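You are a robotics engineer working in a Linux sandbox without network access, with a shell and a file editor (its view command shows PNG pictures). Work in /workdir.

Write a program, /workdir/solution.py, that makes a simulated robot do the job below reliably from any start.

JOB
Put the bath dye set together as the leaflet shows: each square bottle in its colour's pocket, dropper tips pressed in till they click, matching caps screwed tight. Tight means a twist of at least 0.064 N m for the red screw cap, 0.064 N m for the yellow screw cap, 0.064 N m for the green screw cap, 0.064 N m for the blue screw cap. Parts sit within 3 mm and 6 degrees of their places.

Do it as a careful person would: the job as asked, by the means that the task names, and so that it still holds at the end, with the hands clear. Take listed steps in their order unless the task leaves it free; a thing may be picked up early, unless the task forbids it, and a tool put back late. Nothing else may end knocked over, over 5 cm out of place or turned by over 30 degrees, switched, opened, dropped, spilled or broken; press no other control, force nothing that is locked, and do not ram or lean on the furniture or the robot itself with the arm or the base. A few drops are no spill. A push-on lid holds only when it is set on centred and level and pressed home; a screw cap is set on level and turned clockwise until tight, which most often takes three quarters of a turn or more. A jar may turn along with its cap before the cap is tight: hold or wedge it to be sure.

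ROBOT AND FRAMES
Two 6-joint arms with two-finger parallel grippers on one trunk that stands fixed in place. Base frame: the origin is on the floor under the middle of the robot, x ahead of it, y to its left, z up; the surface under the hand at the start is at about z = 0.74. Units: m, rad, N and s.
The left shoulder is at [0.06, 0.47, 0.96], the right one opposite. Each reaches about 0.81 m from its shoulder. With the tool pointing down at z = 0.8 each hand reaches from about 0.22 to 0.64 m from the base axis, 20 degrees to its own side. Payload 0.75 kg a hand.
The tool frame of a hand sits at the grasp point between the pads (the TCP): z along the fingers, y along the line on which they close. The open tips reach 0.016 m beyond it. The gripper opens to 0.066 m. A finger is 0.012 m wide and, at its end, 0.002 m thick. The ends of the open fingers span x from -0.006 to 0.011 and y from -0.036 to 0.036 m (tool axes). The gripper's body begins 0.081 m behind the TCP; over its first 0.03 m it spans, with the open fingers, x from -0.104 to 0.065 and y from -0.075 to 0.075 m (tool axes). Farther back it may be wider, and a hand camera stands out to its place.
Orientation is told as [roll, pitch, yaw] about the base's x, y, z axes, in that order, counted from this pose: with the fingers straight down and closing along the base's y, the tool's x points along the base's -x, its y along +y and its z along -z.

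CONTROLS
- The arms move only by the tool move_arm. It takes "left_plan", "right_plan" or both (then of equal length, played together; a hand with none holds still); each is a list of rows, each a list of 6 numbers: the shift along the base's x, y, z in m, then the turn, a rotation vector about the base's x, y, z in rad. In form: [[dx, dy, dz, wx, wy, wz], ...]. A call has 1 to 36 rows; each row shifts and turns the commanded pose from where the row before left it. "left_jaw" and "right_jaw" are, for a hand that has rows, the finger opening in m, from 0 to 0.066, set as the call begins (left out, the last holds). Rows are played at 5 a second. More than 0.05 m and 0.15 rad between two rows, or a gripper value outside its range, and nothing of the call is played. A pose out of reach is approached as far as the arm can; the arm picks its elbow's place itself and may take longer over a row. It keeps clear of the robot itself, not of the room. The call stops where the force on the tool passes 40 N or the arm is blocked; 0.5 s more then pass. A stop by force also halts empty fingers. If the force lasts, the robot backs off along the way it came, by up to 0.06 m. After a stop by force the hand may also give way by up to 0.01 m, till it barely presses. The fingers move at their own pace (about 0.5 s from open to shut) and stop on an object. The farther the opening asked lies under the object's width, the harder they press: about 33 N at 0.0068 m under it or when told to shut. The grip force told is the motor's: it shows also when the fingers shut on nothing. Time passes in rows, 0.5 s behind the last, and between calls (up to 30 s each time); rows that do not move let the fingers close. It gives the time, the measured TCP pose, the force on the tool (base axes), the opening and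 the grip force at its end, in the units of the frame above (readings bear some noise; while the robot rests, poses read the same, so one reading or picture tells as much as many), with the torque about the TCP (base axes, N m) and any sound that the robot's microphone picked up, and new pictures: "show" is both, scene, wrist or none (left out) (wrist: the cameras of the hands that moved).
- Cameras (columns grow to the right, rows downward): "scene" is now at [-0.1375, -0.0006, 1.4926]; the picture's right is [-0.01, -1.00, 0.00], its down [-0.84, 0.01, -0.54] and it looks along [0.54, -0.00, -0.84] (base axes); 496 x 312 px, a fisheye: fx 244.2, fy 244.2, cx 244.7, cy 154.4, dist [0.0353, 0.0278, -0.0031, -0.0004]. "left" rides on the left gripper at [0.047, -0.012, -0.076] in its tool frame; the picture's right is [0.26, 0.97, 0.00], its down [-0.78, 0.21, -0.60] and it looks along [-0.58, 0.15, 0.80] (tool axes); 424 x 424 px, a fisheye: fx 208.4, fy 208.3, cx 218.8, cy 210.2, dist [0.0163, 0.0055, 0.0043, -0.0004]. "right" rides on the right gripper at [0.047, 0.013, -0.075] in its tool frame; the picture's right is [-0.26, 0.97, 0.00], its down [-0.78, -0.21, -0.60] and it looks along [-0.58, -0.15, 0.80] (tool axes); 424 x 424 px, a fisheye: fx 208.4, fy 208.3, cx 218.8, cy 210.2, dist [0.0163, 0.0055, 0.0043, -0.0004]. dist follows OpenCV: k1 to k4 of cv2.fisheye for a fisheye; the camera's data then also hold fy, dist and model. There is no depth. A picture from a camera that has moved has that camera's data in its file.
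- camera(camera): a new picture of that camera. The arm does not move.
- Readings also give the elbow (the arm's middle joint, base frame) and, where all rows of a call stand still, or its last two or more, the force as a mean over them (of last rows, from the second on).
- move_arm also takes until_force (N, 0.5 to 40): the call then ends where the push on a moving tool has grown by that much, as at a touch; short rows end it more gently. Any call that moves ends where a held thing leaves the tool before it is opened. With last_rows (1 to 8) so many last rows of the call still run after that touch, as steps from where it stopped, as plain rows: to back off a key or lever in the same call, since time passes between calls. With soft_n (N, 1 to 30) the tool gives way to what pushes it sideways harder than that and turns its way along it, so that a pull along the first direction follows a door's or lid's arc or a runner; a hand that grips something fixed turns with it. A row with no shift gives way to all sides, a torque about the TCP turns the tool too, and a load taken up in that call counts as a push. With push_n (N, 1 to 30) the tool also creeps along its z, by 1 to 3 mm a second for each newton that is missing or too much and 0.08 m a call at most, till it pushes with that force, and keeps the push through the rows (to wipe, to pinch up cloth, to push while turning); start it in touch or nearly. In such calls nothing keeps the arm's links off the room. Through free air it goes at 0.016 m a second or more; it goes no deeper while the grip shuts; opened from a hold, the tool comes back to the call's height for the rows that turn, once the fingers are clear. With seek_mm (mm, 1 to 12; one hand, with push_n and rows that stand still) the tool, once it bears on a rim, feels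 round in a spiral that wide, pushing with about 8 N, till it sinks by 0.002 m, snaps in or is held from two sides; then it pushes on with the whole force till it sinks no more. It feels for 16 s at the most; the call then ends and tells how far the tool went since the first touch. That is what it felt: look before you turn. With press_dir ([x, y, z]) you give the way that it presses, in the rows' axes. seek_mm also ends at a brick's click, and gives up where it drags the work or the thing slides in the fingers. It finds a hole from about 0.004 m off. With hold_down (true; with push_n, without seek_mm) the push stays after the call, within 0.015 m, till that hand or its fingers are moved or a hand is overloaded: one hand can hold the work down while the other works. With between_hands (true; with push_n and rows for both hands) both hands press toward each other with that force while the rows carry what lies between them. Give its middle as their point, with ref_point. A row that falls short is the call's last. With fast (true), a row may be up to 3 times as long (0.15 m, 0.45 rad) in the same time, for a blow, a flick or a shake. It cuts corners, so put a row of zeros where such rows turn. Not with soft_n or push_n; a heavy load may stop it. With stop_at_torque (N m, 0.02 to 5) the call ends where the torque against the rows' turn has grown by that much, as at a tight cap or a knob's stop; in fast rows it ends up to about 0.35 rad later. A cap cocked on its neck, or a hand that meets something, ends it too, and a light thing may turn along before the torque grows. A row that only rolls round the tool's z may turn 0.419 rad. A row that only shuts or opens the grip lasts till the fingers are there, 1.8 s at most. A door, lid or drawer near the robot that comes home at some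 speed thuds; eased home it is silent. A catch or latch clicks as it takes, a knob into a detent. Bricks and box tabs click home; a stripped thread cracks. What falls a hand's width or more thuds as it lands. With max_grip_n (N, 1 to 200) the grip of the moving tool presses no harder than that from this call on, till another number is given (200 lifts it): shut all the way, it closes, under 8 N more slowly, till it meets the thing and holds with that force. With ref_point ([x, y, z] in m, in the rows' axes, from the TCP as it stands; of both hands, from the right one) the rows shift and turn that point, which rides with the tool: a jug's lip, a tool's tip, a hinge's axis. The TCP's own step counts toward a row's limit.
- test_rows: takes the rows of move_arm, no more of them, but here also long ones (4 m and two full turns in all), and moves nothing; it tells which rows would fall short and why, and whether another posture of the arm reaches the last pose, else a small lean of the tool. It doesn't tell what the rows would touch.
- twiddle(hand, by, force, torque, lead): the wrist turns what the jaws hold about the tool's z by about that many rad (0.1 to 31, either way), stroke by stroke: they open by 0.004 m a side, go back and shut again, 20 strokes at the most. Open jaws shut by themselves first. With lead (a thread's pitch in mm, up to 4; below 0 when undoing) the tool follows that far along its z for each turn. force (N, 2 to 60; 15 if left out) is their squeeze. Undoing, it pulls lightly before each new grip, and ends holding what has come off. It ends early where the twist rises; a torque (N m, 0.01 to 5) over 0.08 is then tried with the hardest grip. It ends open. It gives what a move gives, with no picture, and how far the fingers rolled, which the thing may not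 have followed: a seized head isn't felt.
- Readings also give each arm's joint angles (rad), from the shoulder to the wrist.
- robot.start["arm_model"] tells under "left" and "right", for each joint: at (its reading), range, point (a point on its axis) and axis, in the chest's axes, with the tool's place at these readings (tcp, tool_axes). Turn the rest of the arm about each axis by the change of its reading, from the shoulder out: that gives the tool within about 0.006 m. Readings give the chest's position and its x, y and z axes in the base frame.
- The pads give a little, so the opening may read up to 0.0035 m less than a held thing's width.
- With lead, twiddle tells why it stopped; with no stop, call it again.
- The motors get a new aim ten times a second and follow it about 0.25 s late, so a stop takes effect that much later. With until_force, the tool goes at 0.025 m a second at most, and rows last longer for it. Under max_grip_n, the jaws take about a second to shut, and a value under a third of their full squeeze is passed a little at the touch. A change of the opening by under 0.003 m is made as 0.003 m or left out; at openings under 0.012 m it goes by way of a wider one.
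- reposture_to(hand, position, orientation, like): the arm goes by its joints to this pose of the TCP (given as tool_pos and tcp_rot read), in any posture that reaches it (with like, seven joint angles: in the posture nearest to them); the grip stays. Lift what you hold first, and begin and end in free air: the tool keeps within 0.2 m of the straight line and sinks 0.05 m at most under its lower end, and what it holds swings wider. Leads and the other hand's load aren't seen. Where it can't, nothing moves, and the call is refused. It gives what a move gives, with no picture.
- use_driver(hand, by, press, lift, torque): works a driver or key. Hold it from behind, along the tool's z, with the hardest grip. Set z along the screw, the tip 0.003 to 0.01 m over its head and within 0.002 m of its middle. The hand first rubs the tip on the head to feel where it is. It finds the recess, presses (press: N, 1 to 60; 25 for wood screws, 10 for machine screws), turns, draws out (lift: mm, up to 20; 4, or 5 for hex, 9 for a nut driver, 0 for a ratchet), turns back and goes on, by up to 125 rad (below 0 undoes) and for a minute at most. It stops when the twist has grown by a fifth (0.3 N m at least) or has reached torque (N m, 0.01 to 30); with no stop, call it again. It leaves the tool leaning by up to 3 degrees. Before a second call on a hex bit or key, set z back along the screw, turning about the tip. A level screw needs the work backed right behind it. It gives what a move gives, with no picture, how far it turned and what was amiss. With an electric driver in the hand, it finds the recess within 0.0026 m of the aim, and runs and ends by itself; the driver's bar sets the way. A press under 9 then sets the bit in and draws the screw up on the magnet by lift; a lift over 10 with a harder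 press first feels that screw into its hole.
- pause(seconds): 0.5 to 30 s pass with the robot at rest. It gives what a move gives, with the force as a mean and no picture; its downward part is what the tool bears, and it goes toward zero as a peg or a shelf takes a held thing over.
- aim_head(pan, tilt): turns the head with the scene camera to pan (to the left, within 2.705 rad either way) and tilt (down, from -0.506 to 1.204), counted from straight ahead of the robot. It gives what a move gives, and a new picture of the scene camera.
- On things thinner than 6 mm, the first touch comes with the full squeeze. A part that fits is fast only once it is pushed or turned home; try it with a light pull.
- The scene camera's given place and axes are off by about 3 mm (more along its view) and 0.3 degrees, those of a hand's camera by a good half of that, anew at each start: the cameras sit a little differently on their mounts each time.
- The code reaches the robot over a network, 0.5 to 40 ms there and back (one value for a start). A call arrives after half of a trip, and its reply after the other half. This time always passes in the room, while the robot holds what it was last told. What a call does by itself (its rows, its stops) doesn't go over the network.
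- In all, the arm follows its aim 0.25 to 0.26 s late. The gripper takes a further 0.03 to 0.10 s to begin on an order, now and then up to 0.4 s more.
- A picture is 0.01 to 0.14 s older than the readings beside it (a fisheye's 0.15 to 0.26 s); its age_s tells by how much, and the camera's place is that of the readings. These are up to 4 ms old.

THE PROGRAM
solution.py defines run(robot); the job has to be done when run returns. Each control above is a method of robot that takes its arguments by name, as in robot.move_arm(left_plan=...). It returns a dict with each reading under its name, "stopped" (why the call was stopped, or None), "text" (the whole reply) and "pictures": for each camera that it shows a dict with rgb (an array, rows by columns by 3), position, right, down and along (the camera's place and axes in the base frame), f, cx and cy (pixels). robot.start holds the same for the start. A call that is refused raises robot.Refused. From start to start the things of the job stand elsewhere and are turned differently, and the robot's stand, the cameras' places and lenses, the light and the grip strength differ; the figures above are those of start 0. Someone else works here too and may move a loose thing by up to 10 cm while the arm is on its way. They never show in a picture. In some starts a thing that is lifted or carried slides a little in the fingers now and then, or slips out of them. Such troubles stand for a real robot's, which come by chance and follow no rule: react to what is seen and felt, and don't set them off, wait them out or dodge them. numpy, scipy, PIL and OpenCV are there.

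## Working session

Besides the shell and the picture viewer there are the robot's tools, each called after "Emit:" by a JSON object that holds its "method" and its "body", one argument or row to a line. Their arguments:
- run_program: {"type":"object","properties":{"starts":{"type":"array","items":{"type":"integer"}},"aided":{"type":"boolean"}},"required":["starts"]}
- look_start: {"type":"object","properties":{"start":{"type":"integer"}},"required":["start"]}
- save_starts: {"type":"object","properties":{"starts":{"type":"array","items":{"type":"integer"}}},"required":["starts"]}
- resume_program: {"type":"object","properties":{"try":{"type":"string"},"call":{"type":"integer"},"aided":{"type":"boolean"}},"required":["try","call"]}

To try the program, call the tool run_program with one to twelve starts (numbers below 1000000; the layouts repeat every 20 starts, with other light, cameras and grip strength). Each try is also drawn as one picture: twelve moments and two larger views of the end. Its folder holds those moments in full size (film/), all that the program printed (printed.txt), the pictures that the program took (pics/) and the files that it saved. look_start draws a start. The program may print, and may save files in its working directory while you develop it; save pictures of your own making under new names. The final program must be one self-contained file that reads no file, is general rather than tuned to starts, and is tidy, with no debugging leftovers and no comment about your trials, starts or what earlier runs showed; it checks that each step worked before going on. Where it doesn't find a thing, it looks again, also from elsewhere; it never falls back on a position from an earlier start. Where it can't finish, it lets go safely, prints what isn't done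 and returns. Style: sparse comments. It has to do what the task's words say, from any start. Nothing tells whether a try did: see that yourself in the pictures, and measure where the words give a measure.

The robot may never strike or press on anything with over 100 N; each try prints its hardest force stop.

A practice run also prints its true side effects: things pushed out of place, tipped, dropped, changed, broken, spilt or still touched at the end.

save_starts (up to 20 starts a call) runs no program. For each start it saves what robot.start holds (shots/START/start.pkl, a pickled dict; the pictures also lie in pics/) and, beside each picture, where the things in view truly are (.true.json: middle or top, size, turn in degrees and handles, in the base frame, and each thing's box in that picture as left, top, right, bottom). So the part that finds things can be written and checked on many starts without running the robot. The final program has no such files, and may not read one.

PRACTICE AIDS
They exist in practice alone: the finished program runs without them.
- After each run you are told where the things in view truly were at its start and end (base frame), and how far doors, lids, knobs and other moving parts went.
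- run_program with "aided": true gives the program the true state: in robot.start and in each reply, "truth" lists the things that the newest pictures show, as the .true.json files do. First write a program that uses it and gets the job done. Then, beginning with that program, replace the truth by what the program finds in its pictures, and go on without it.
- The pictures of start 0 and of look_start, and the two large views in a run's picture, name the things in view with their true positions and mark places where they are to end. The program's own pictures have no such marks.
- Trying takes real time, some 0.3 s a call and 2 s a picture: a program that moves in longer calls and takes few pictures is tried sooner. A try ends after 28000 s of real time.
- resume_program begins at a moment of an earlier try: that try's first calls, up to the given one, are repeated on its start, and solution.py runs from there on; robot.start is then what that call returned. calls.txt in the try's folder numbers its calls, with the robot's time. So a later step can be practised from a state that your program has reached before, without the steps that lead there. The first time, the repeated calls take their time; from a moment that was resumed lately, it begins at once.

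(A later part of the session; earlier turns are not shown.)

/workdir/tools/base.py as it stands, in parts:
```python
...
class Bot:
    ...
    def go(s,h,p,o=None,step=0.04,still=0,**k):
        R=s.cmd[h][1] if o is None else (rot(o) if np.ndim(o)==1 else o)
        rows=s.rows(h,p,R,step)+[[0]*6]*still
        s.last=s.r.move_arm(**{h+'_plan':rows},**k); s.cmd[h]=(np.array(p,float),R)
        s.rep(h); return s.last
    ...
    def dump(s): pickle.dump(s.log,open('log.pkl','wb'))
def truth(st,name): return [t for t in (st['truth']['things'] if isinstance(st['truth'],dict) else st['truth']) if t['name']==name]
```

View /workdir/view/a.png

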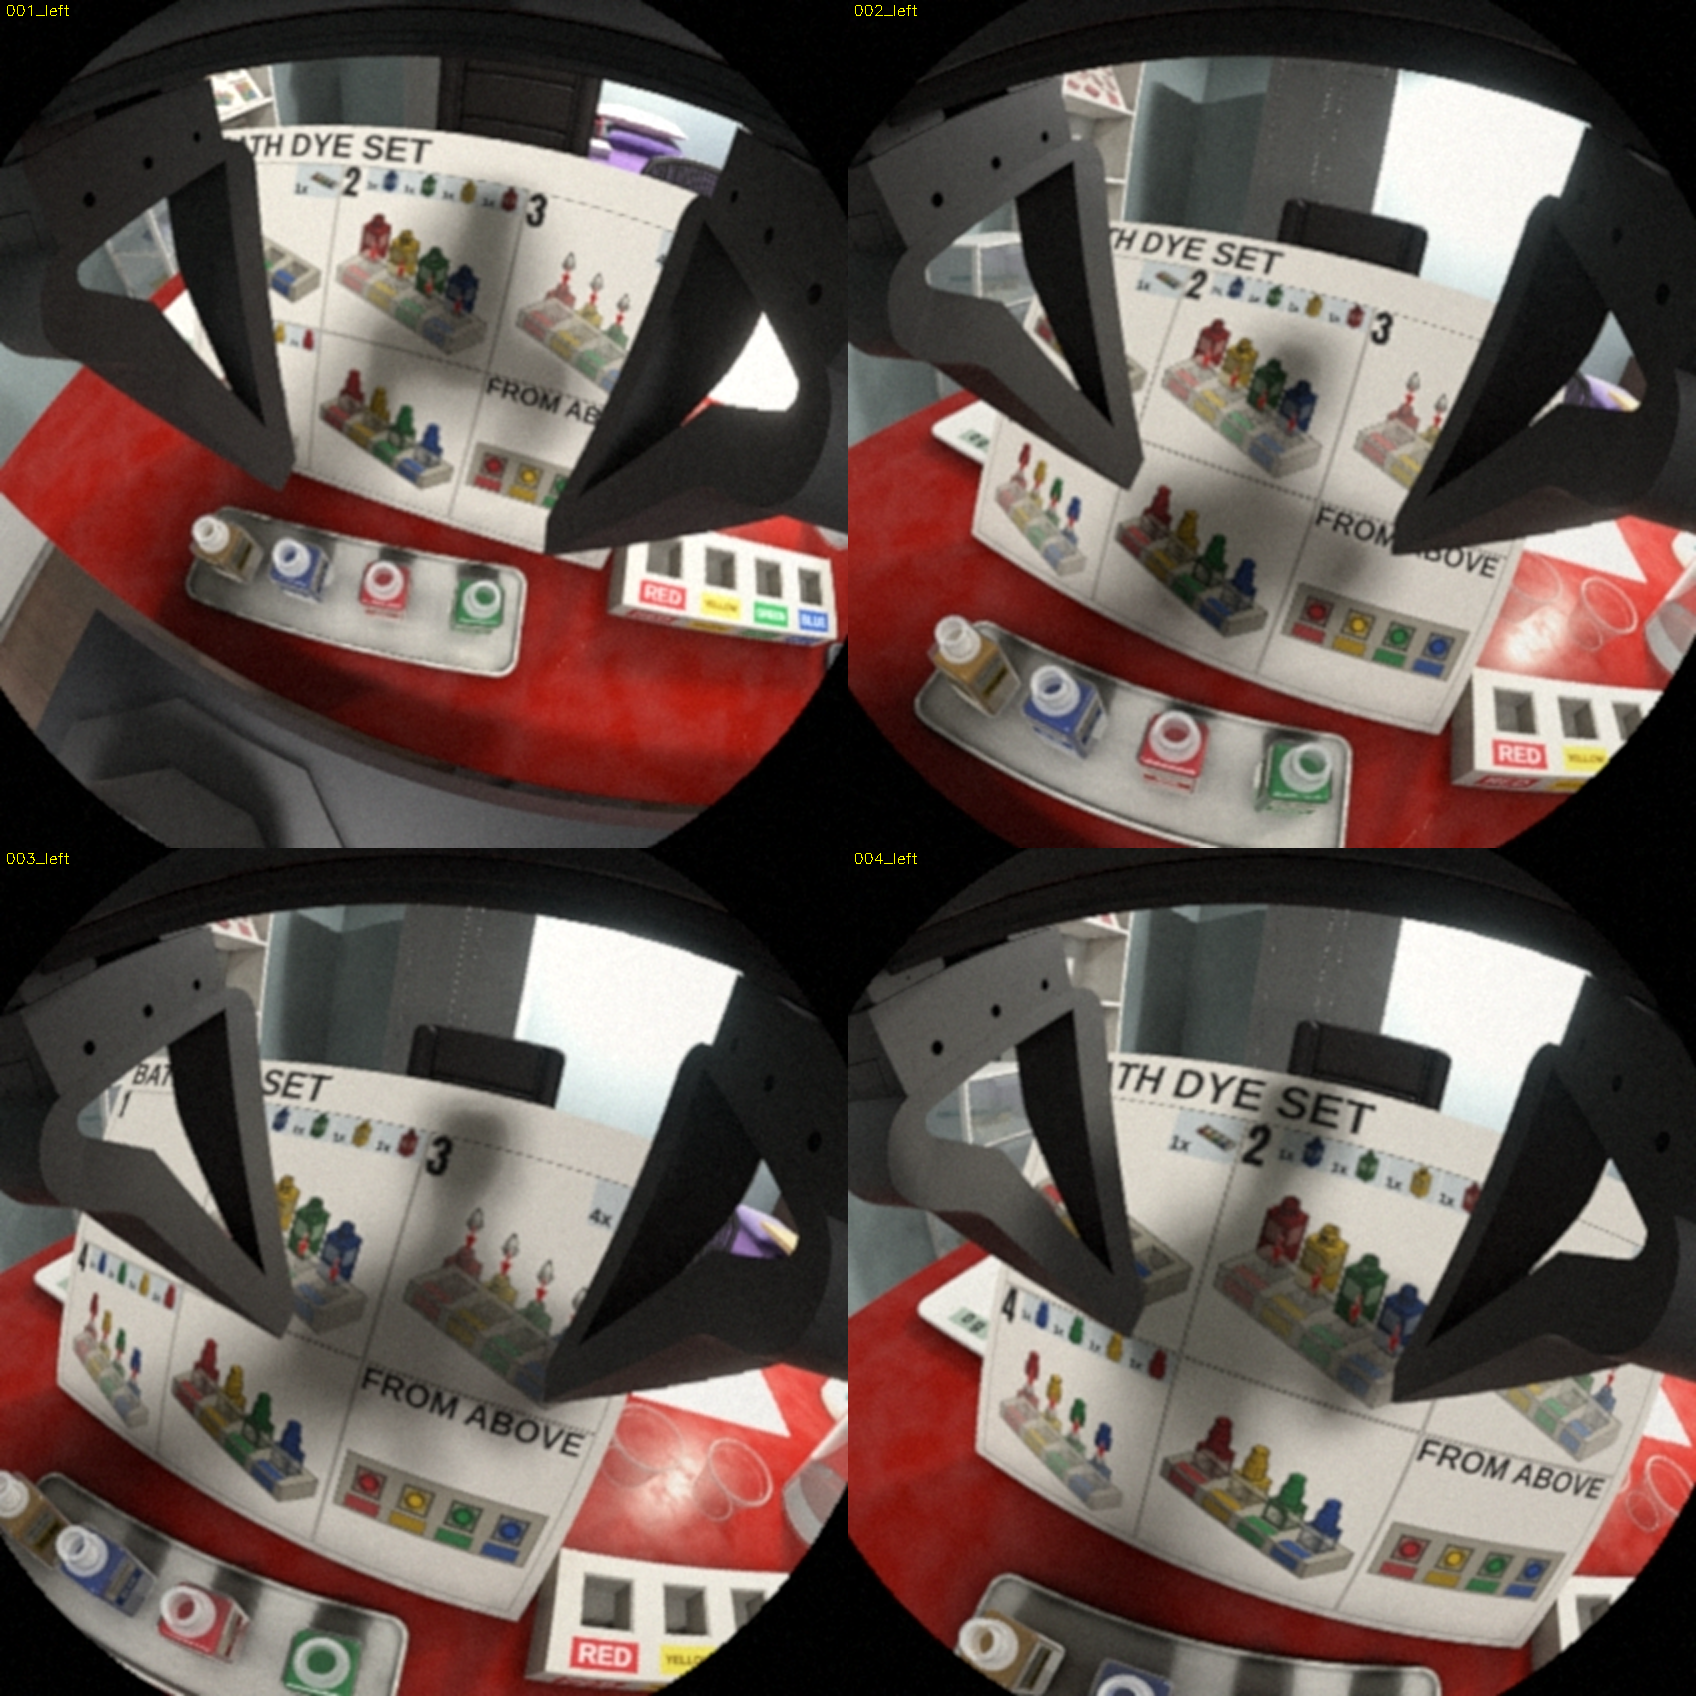

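View /workdir/view/b.png

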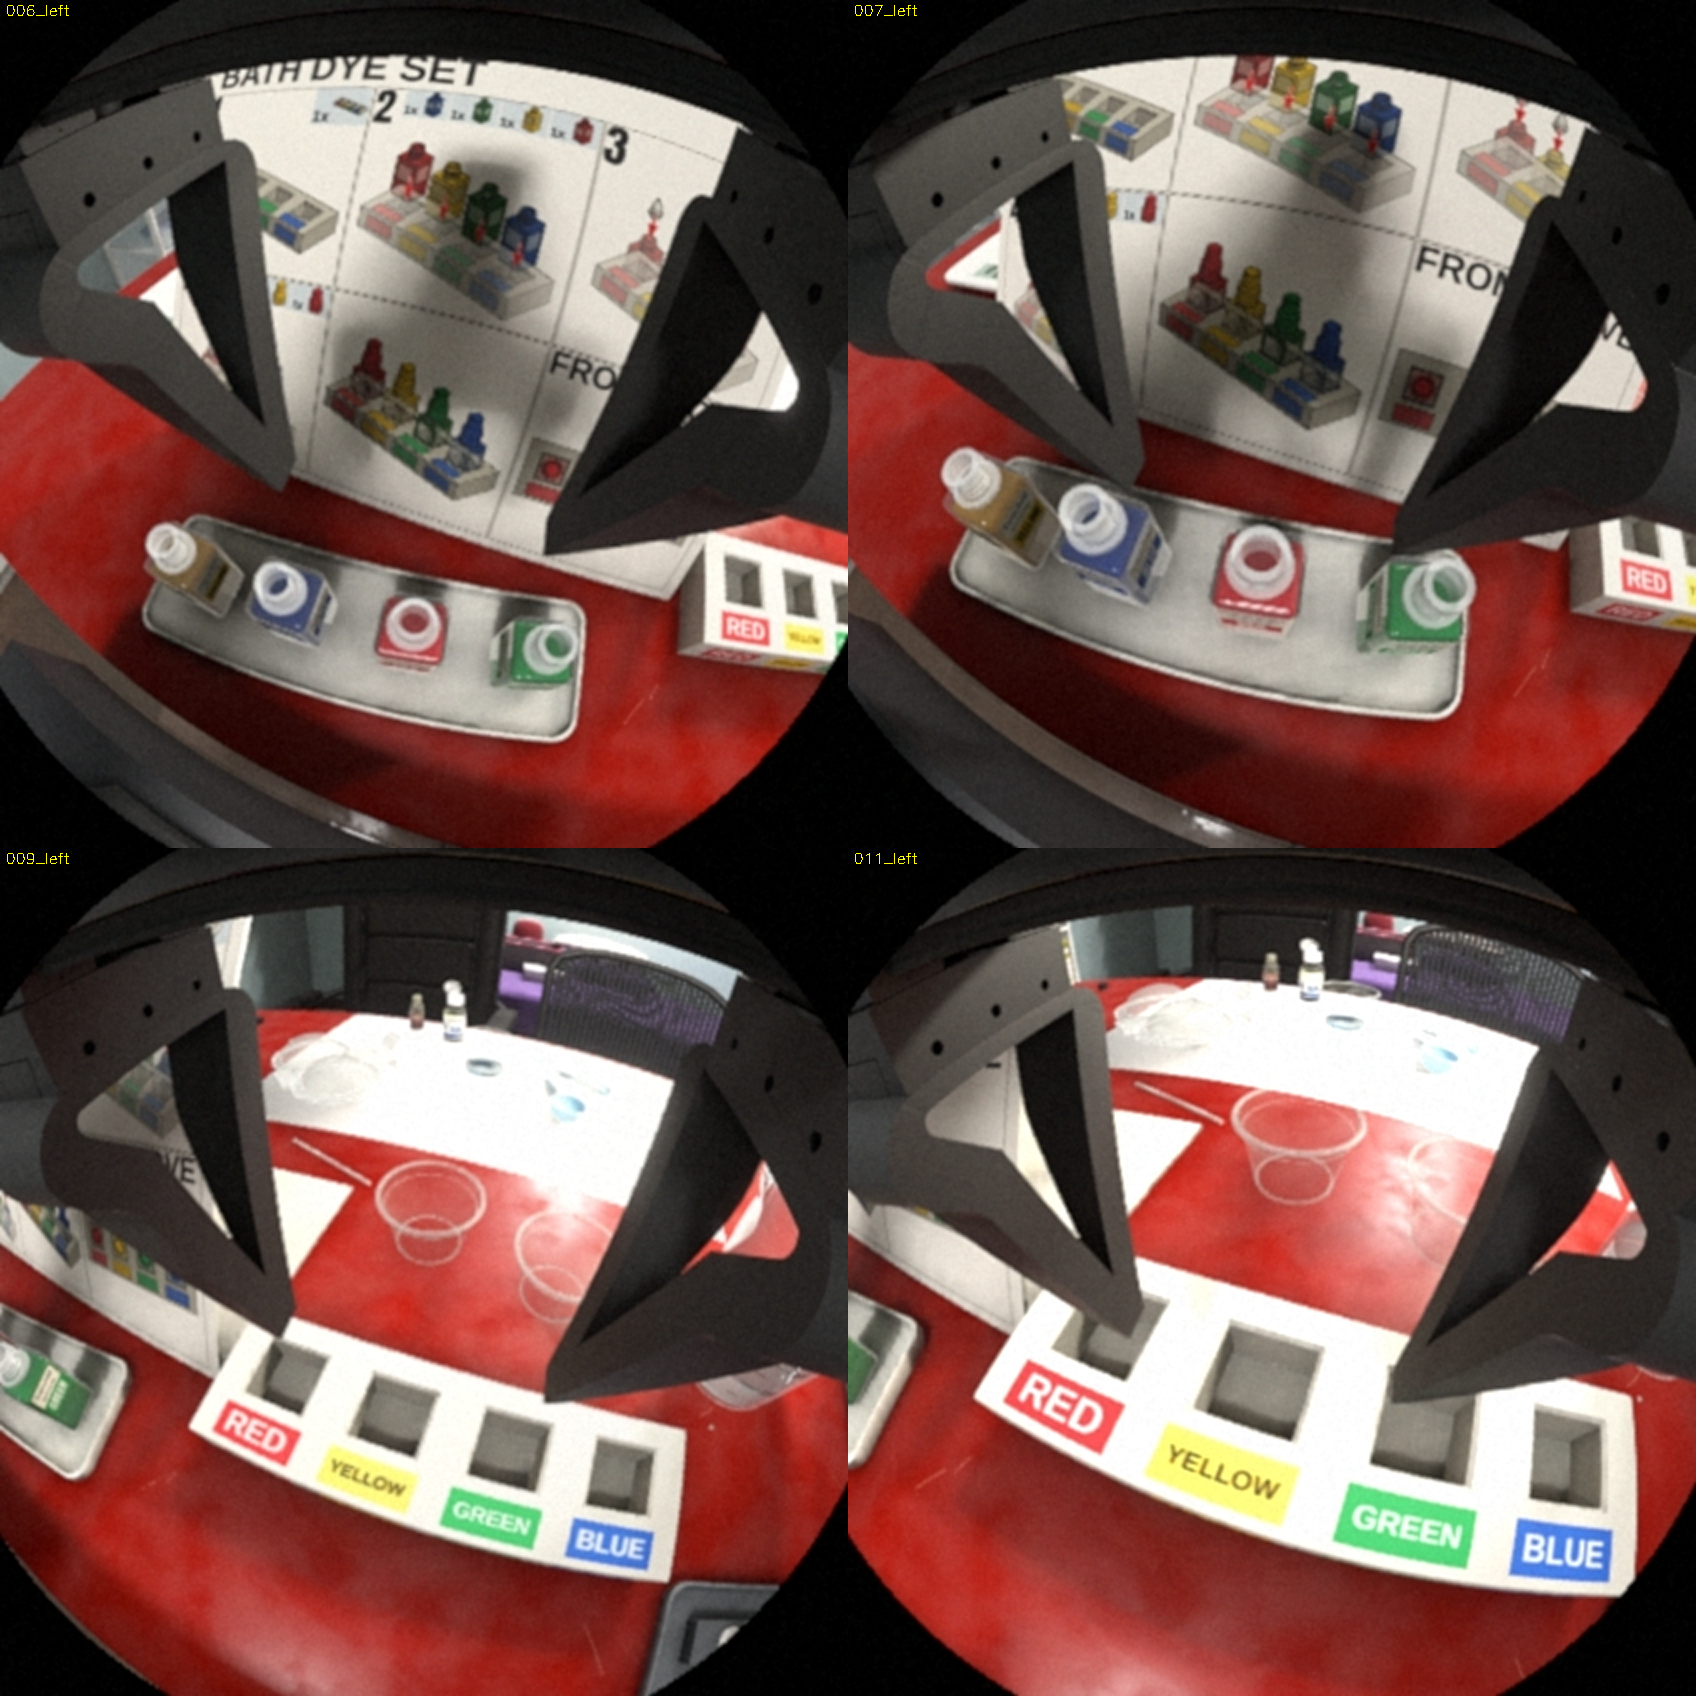

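View /workdir/view/c.png

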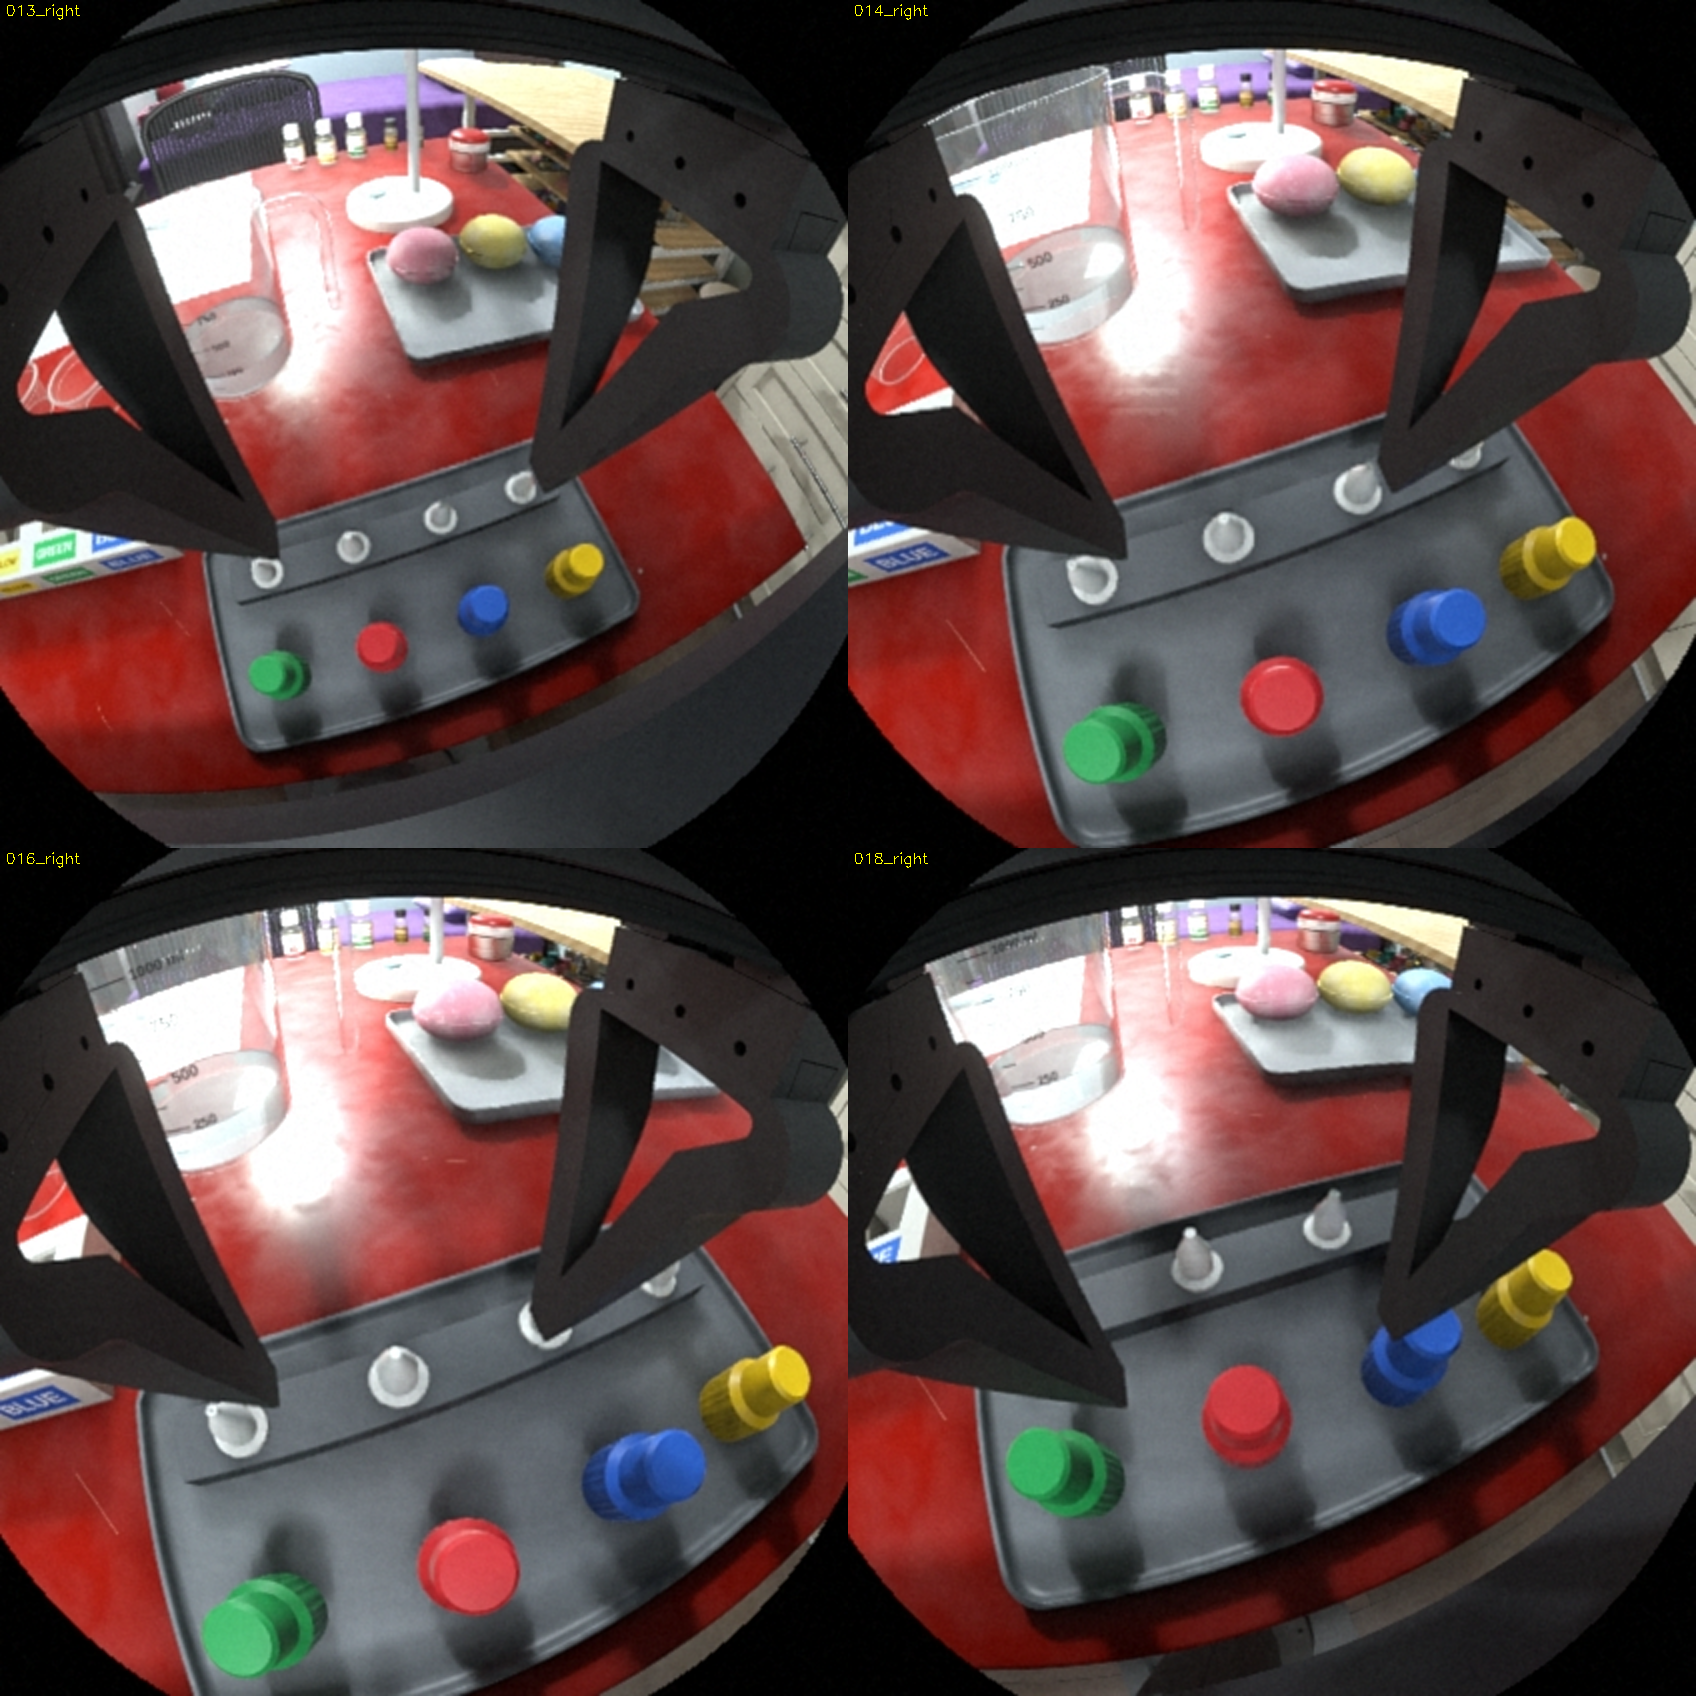

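```bash
cd /workdir && cat > tools/e2.py <<'E'
def run(robot):
    b=Bot(robot)
    rng=np.random.default_rng(0)
    st=truth(robot.start,'dye stand')[0]; c=np.array(st['centre'])
    for h,sg in (('left',1),('right',-1)):
        b.go(h,[c[0],c[1]+0.03*sg,0.93],[0,0,0],still=2,show='wrist')
        for i in range(14):
            p=np.array([c[0]+rng.uniform(-0.03,0.03),c[1]+rng.uniform(-0.1,0.1),rng.uniform(0.83,0.9)])
            o=[rng.uniform(-.1,.1),rng.uniform(-.1,.1),rng.uniform(-.3,.3)]
            if i>=11: o[2]=-sg*[0.8,1.2,1.57][i-11]; p[1]=c[1]-0.03
            b.go(h,p,o,still=2,show='wrist')
        p=np.array([c[0],c[1],0.86]); b.go(h,p,[0,0,0],still=2,show='wrist')
        for ax in range(3):
            for sgn,n in ((1,6),(-1,12),(1,6)):
                for i in range(n):
                    p=p+np.eye(3)[ax]*0.003*sgn
                    b.go(h,p,still=1,**({'show':'wrist'} if i%3==2 else {}))
        b.go(h,[c[0]-0.05,c[1]+0.3*sg,1.05],[0,0,0])
    b.dump()
E
cat tools/base.py tools/e2.py > solution.py
```

```text
(no output)
```

Emit:
{"method": "run_program", "body": {
  "starts": [3],
  "aided": true
}}

```text
start 3: the program ran to its end; ended at 197 s after 178 calls; force stops 0; side effects: none; picture: runs/004_start3/film.png
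truly, at the start (base frame, m): dye stand middle [0.397, 0.025, 0.757], turned -87.0 degrees; red stock bottle middle [0.305, 0.295, 0.782], turned -86.0 degrees; yellow stock bottle middle [0.303, 0.427, 0.782], turned -94.0 degrees; green stock bottle middle [0.306, 0.229, 0.782], turned -85.0 degrees; blue stock bottle middle [0.304, 0.361, 0.782], turned -91.0 degrees; dropper tip middle [0.41, -0.205, 0.764], turned -86.0 degrees; red screw cap middle [0.352, -0.264, 0.764], turned -86.0 degrees; dropper tip middle [0.415, -0.261, 0.764], turned -86.0 degrees; yellow screw cap middle [0.361, -0.383, 0.764], turned -86.0 degrees; dropper tip middle [0.419, -0.317, 0.764], turned -86.0 degrees; green screw cap middle [0.347, -0.204, 0.764], turned -86.0 degrees; dropper tip middle [0.424, -0.373, 0.764], turned -86.0 degrees; blue screw cap middle [0.357, -0.324, 0.764], turned -86.0 degrees; cap tray middle [0.382, -0.292, 0.748], turned -86.0 degrees; bath bomb middle [0.62, -0.35, 0.768], turned -90.0 degrees; measuring jug middle [0.565, -0.175, 0.812], turned -90.0 degrees
truly, at the end (base frame, m): dye stand middle [0.397, 0.025, 0.757], turned -87.0 degrees; red stock bottle middle [0.305, 0.295, 0.782], turned -86.0 degrees; yellow stock bottle middle [0.303, 0.427, 0.782], turned -94.0 degrees; green stock bottle middle [0.306, 0.229, 0.782], turned -85.0 degrees; blue stock bottle middle [0.304, 0.361, 0.782], turned -91.0 degrees; dropper tip middle [0.41, -0.205, 0.764], turned -86.0 degrees; red screw cap middle [0.352, -0.264, 0.764], turned -86.0 degrees; dropper tip middle [0.415, -0.261, 0.764], turned -86.0 degrees; yellow screw cap middle [0.361, -0.383, 0.764], turned -86.0 degrees; dropper tip middle [0.419, -0.317, 0.764], turned -86.0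 degrees; green screw cap middle [0.347, -0.204, 0.764], turned -86.0 degrees; dropper tip middle [0.424, -0.373, 0.764], turned -86.0 degrees; blue screw cap middle [0.357, -0.324, 0.764], turned -86.0 degrees; dye set leaflet middle [0.515, 0.38, 0.873], turned -90.0 degrees; bottle tray middle [0.304, 0.328, 0.745], turned -89.0 degrees; cap tray middle [0.382, -0.292, 0.748], turned -86.0 degrees
 g 0.1 None
180.3 right cmd [0.397 0.025 0.869] err [-30.1 -91.3  78.2] rot [ -1.7  -8.7 -11.6] F [1.7, 1.9, 1.8] M [-0.09, 0.02, -0.06] gap 0.066 g 0.0 None
181.3 right cmd [0.397 0.025 0.866] err [-30.  -91.2  79.6] rot [ -1.5  -8.8 -11.5] F [1.3, 1.2, 3.2] M [-0.1, 0.05, -0.01] gap 0.066 g 0.1 None
182.2 right cmd [0.397 0.025 0.863] err [-30.3 -91.5  79.4] rot [ -1.5  -8.8 -11.5] F [1.0, 1.5, 2.1] M [-0.11, 0.04, 0.02] gap 0.066 g 0.1 None
183.2 right cmd [0.397 0.025 0.86 ] err [-30.7 -91.8  78.8] rot [ -1.5  -8.7 -11.5] F [1.2, 2.0, 2.5] M [-0.12, 0.1, -0.01] gap 0.066 g 0.0 None
184.1 right cmd [0.397 0.025 0.857] err [-31.1 -92.3  79.3] rot [ -1.5  -8.7 -11.5] F [1.0, 2.3, 2.1] M [-0.12, 0.1, 0.01] gap 0.066 g 0.1 None
185.1 right cmd [0.397 0.025 0.854] err [-31.  -92.1  79.3] rot [ -1.3  -8.8 -11.5] F [0.7, 2.9, 2.9] M [-0.09, 0.07, -0.01] gap 0.066 g 0.0 None
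186.0 right cmd [0.397 0.025 0.851] err [-30.7 -91.5  78.9] rot [ -1.5  -8.7 -11.5] F [1.3, 0.0, 1.5] M [-0.12, 0.07, -0.03] gap 0.066 g 0.1 None
186.9 right cmd [0.397 0.025 0.848] err [-30.3 -90.9  79.2] rot [ -1.5  -8.7 -11.5] F [2.0, 2.4, 2.6] M [-0.09, 0.12, -0.01] gap 0.066 g 0.1 None
187.9 right cmd [0.397 0.025 0.845] err [-30.6 -91.2  79.4] rot [ -1.5  -8.7 -11.5] F [1.3, 1.5, 2.9] M [-0.1, 0.08, -0.03] gap 0.066 g 0.1 None
188.8 right cmd [0.397 0.025 0.842] err [-30.3 -90.7  79.7] rot [ -1.3  -8.7 -11.4] F [0.9, 0.6, 2.2] M [-0.11, 0.08, -0.01] gap 0.066 g 0.1 None
189.8 right cmd [0.397 0.025 0.845] err [-30.5 -91.   76.4] rot [ -1.4  -8.7 -11.4] F [-1.0, 0.7, 1.5] M [0.13, -0.04, 0.01] gap 0.066 g 0.1 None
190.7 right cmd [0.397 0.025 0.848] err [-31.4 -92.7  73.2] rot [ -1.9  -8.5 -11.5] F [0.4, -2.1, 0.8] M [0.13, -0.05, 0.01] gap 0.066 g 0.0 None
191.7 right cmd [0.397 0.025 0.851] err [-32.6 -94.1  70.3] rot [ -2.3  -8.2 -11.6] F [-4.0, -5.2, -1.6] M [0.11, -0.07, 0.01] gap 0.066 g 0.1 None
192.6 right cmd [0.397 0.025 0.854] err [-32.8 -95.   67.5] rot [ -2.7  -8.1 -11.6] F [-1.8, -4.6, -2.5] M [0.15, -0.01, 0.02] gap 0.066 g 0.0 None
193.6 right cmd [0.397 0.025 0.857] err [-33.  -95.4  66.2] rot [ -2.8  -8.1 -11.6] F [-3.6, -3.2, -1.7] M [0.08, -0.05, 0.06] gap 0.066 g 0.1 None
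194.5 right cmd [0.397 0.025 0.86 ] err [-33.1 -95.6  65.1] rot [ -2.9  -8.  -11.5] F [-2.7, -4.1, -2.5] M [0.1, -0.05, -0.01] gap 0.066 g 0.0 None
196.8 right cmd [ 0.347 -0.275  1.05 ] err [-31.  -88.5  72.2] rot [ -2.3  -7.3 -11.4] F [-0.3, 0.6, -4.1] M [0.02, -0.11, 0.02] gap 0.066 g 0.0 None
```

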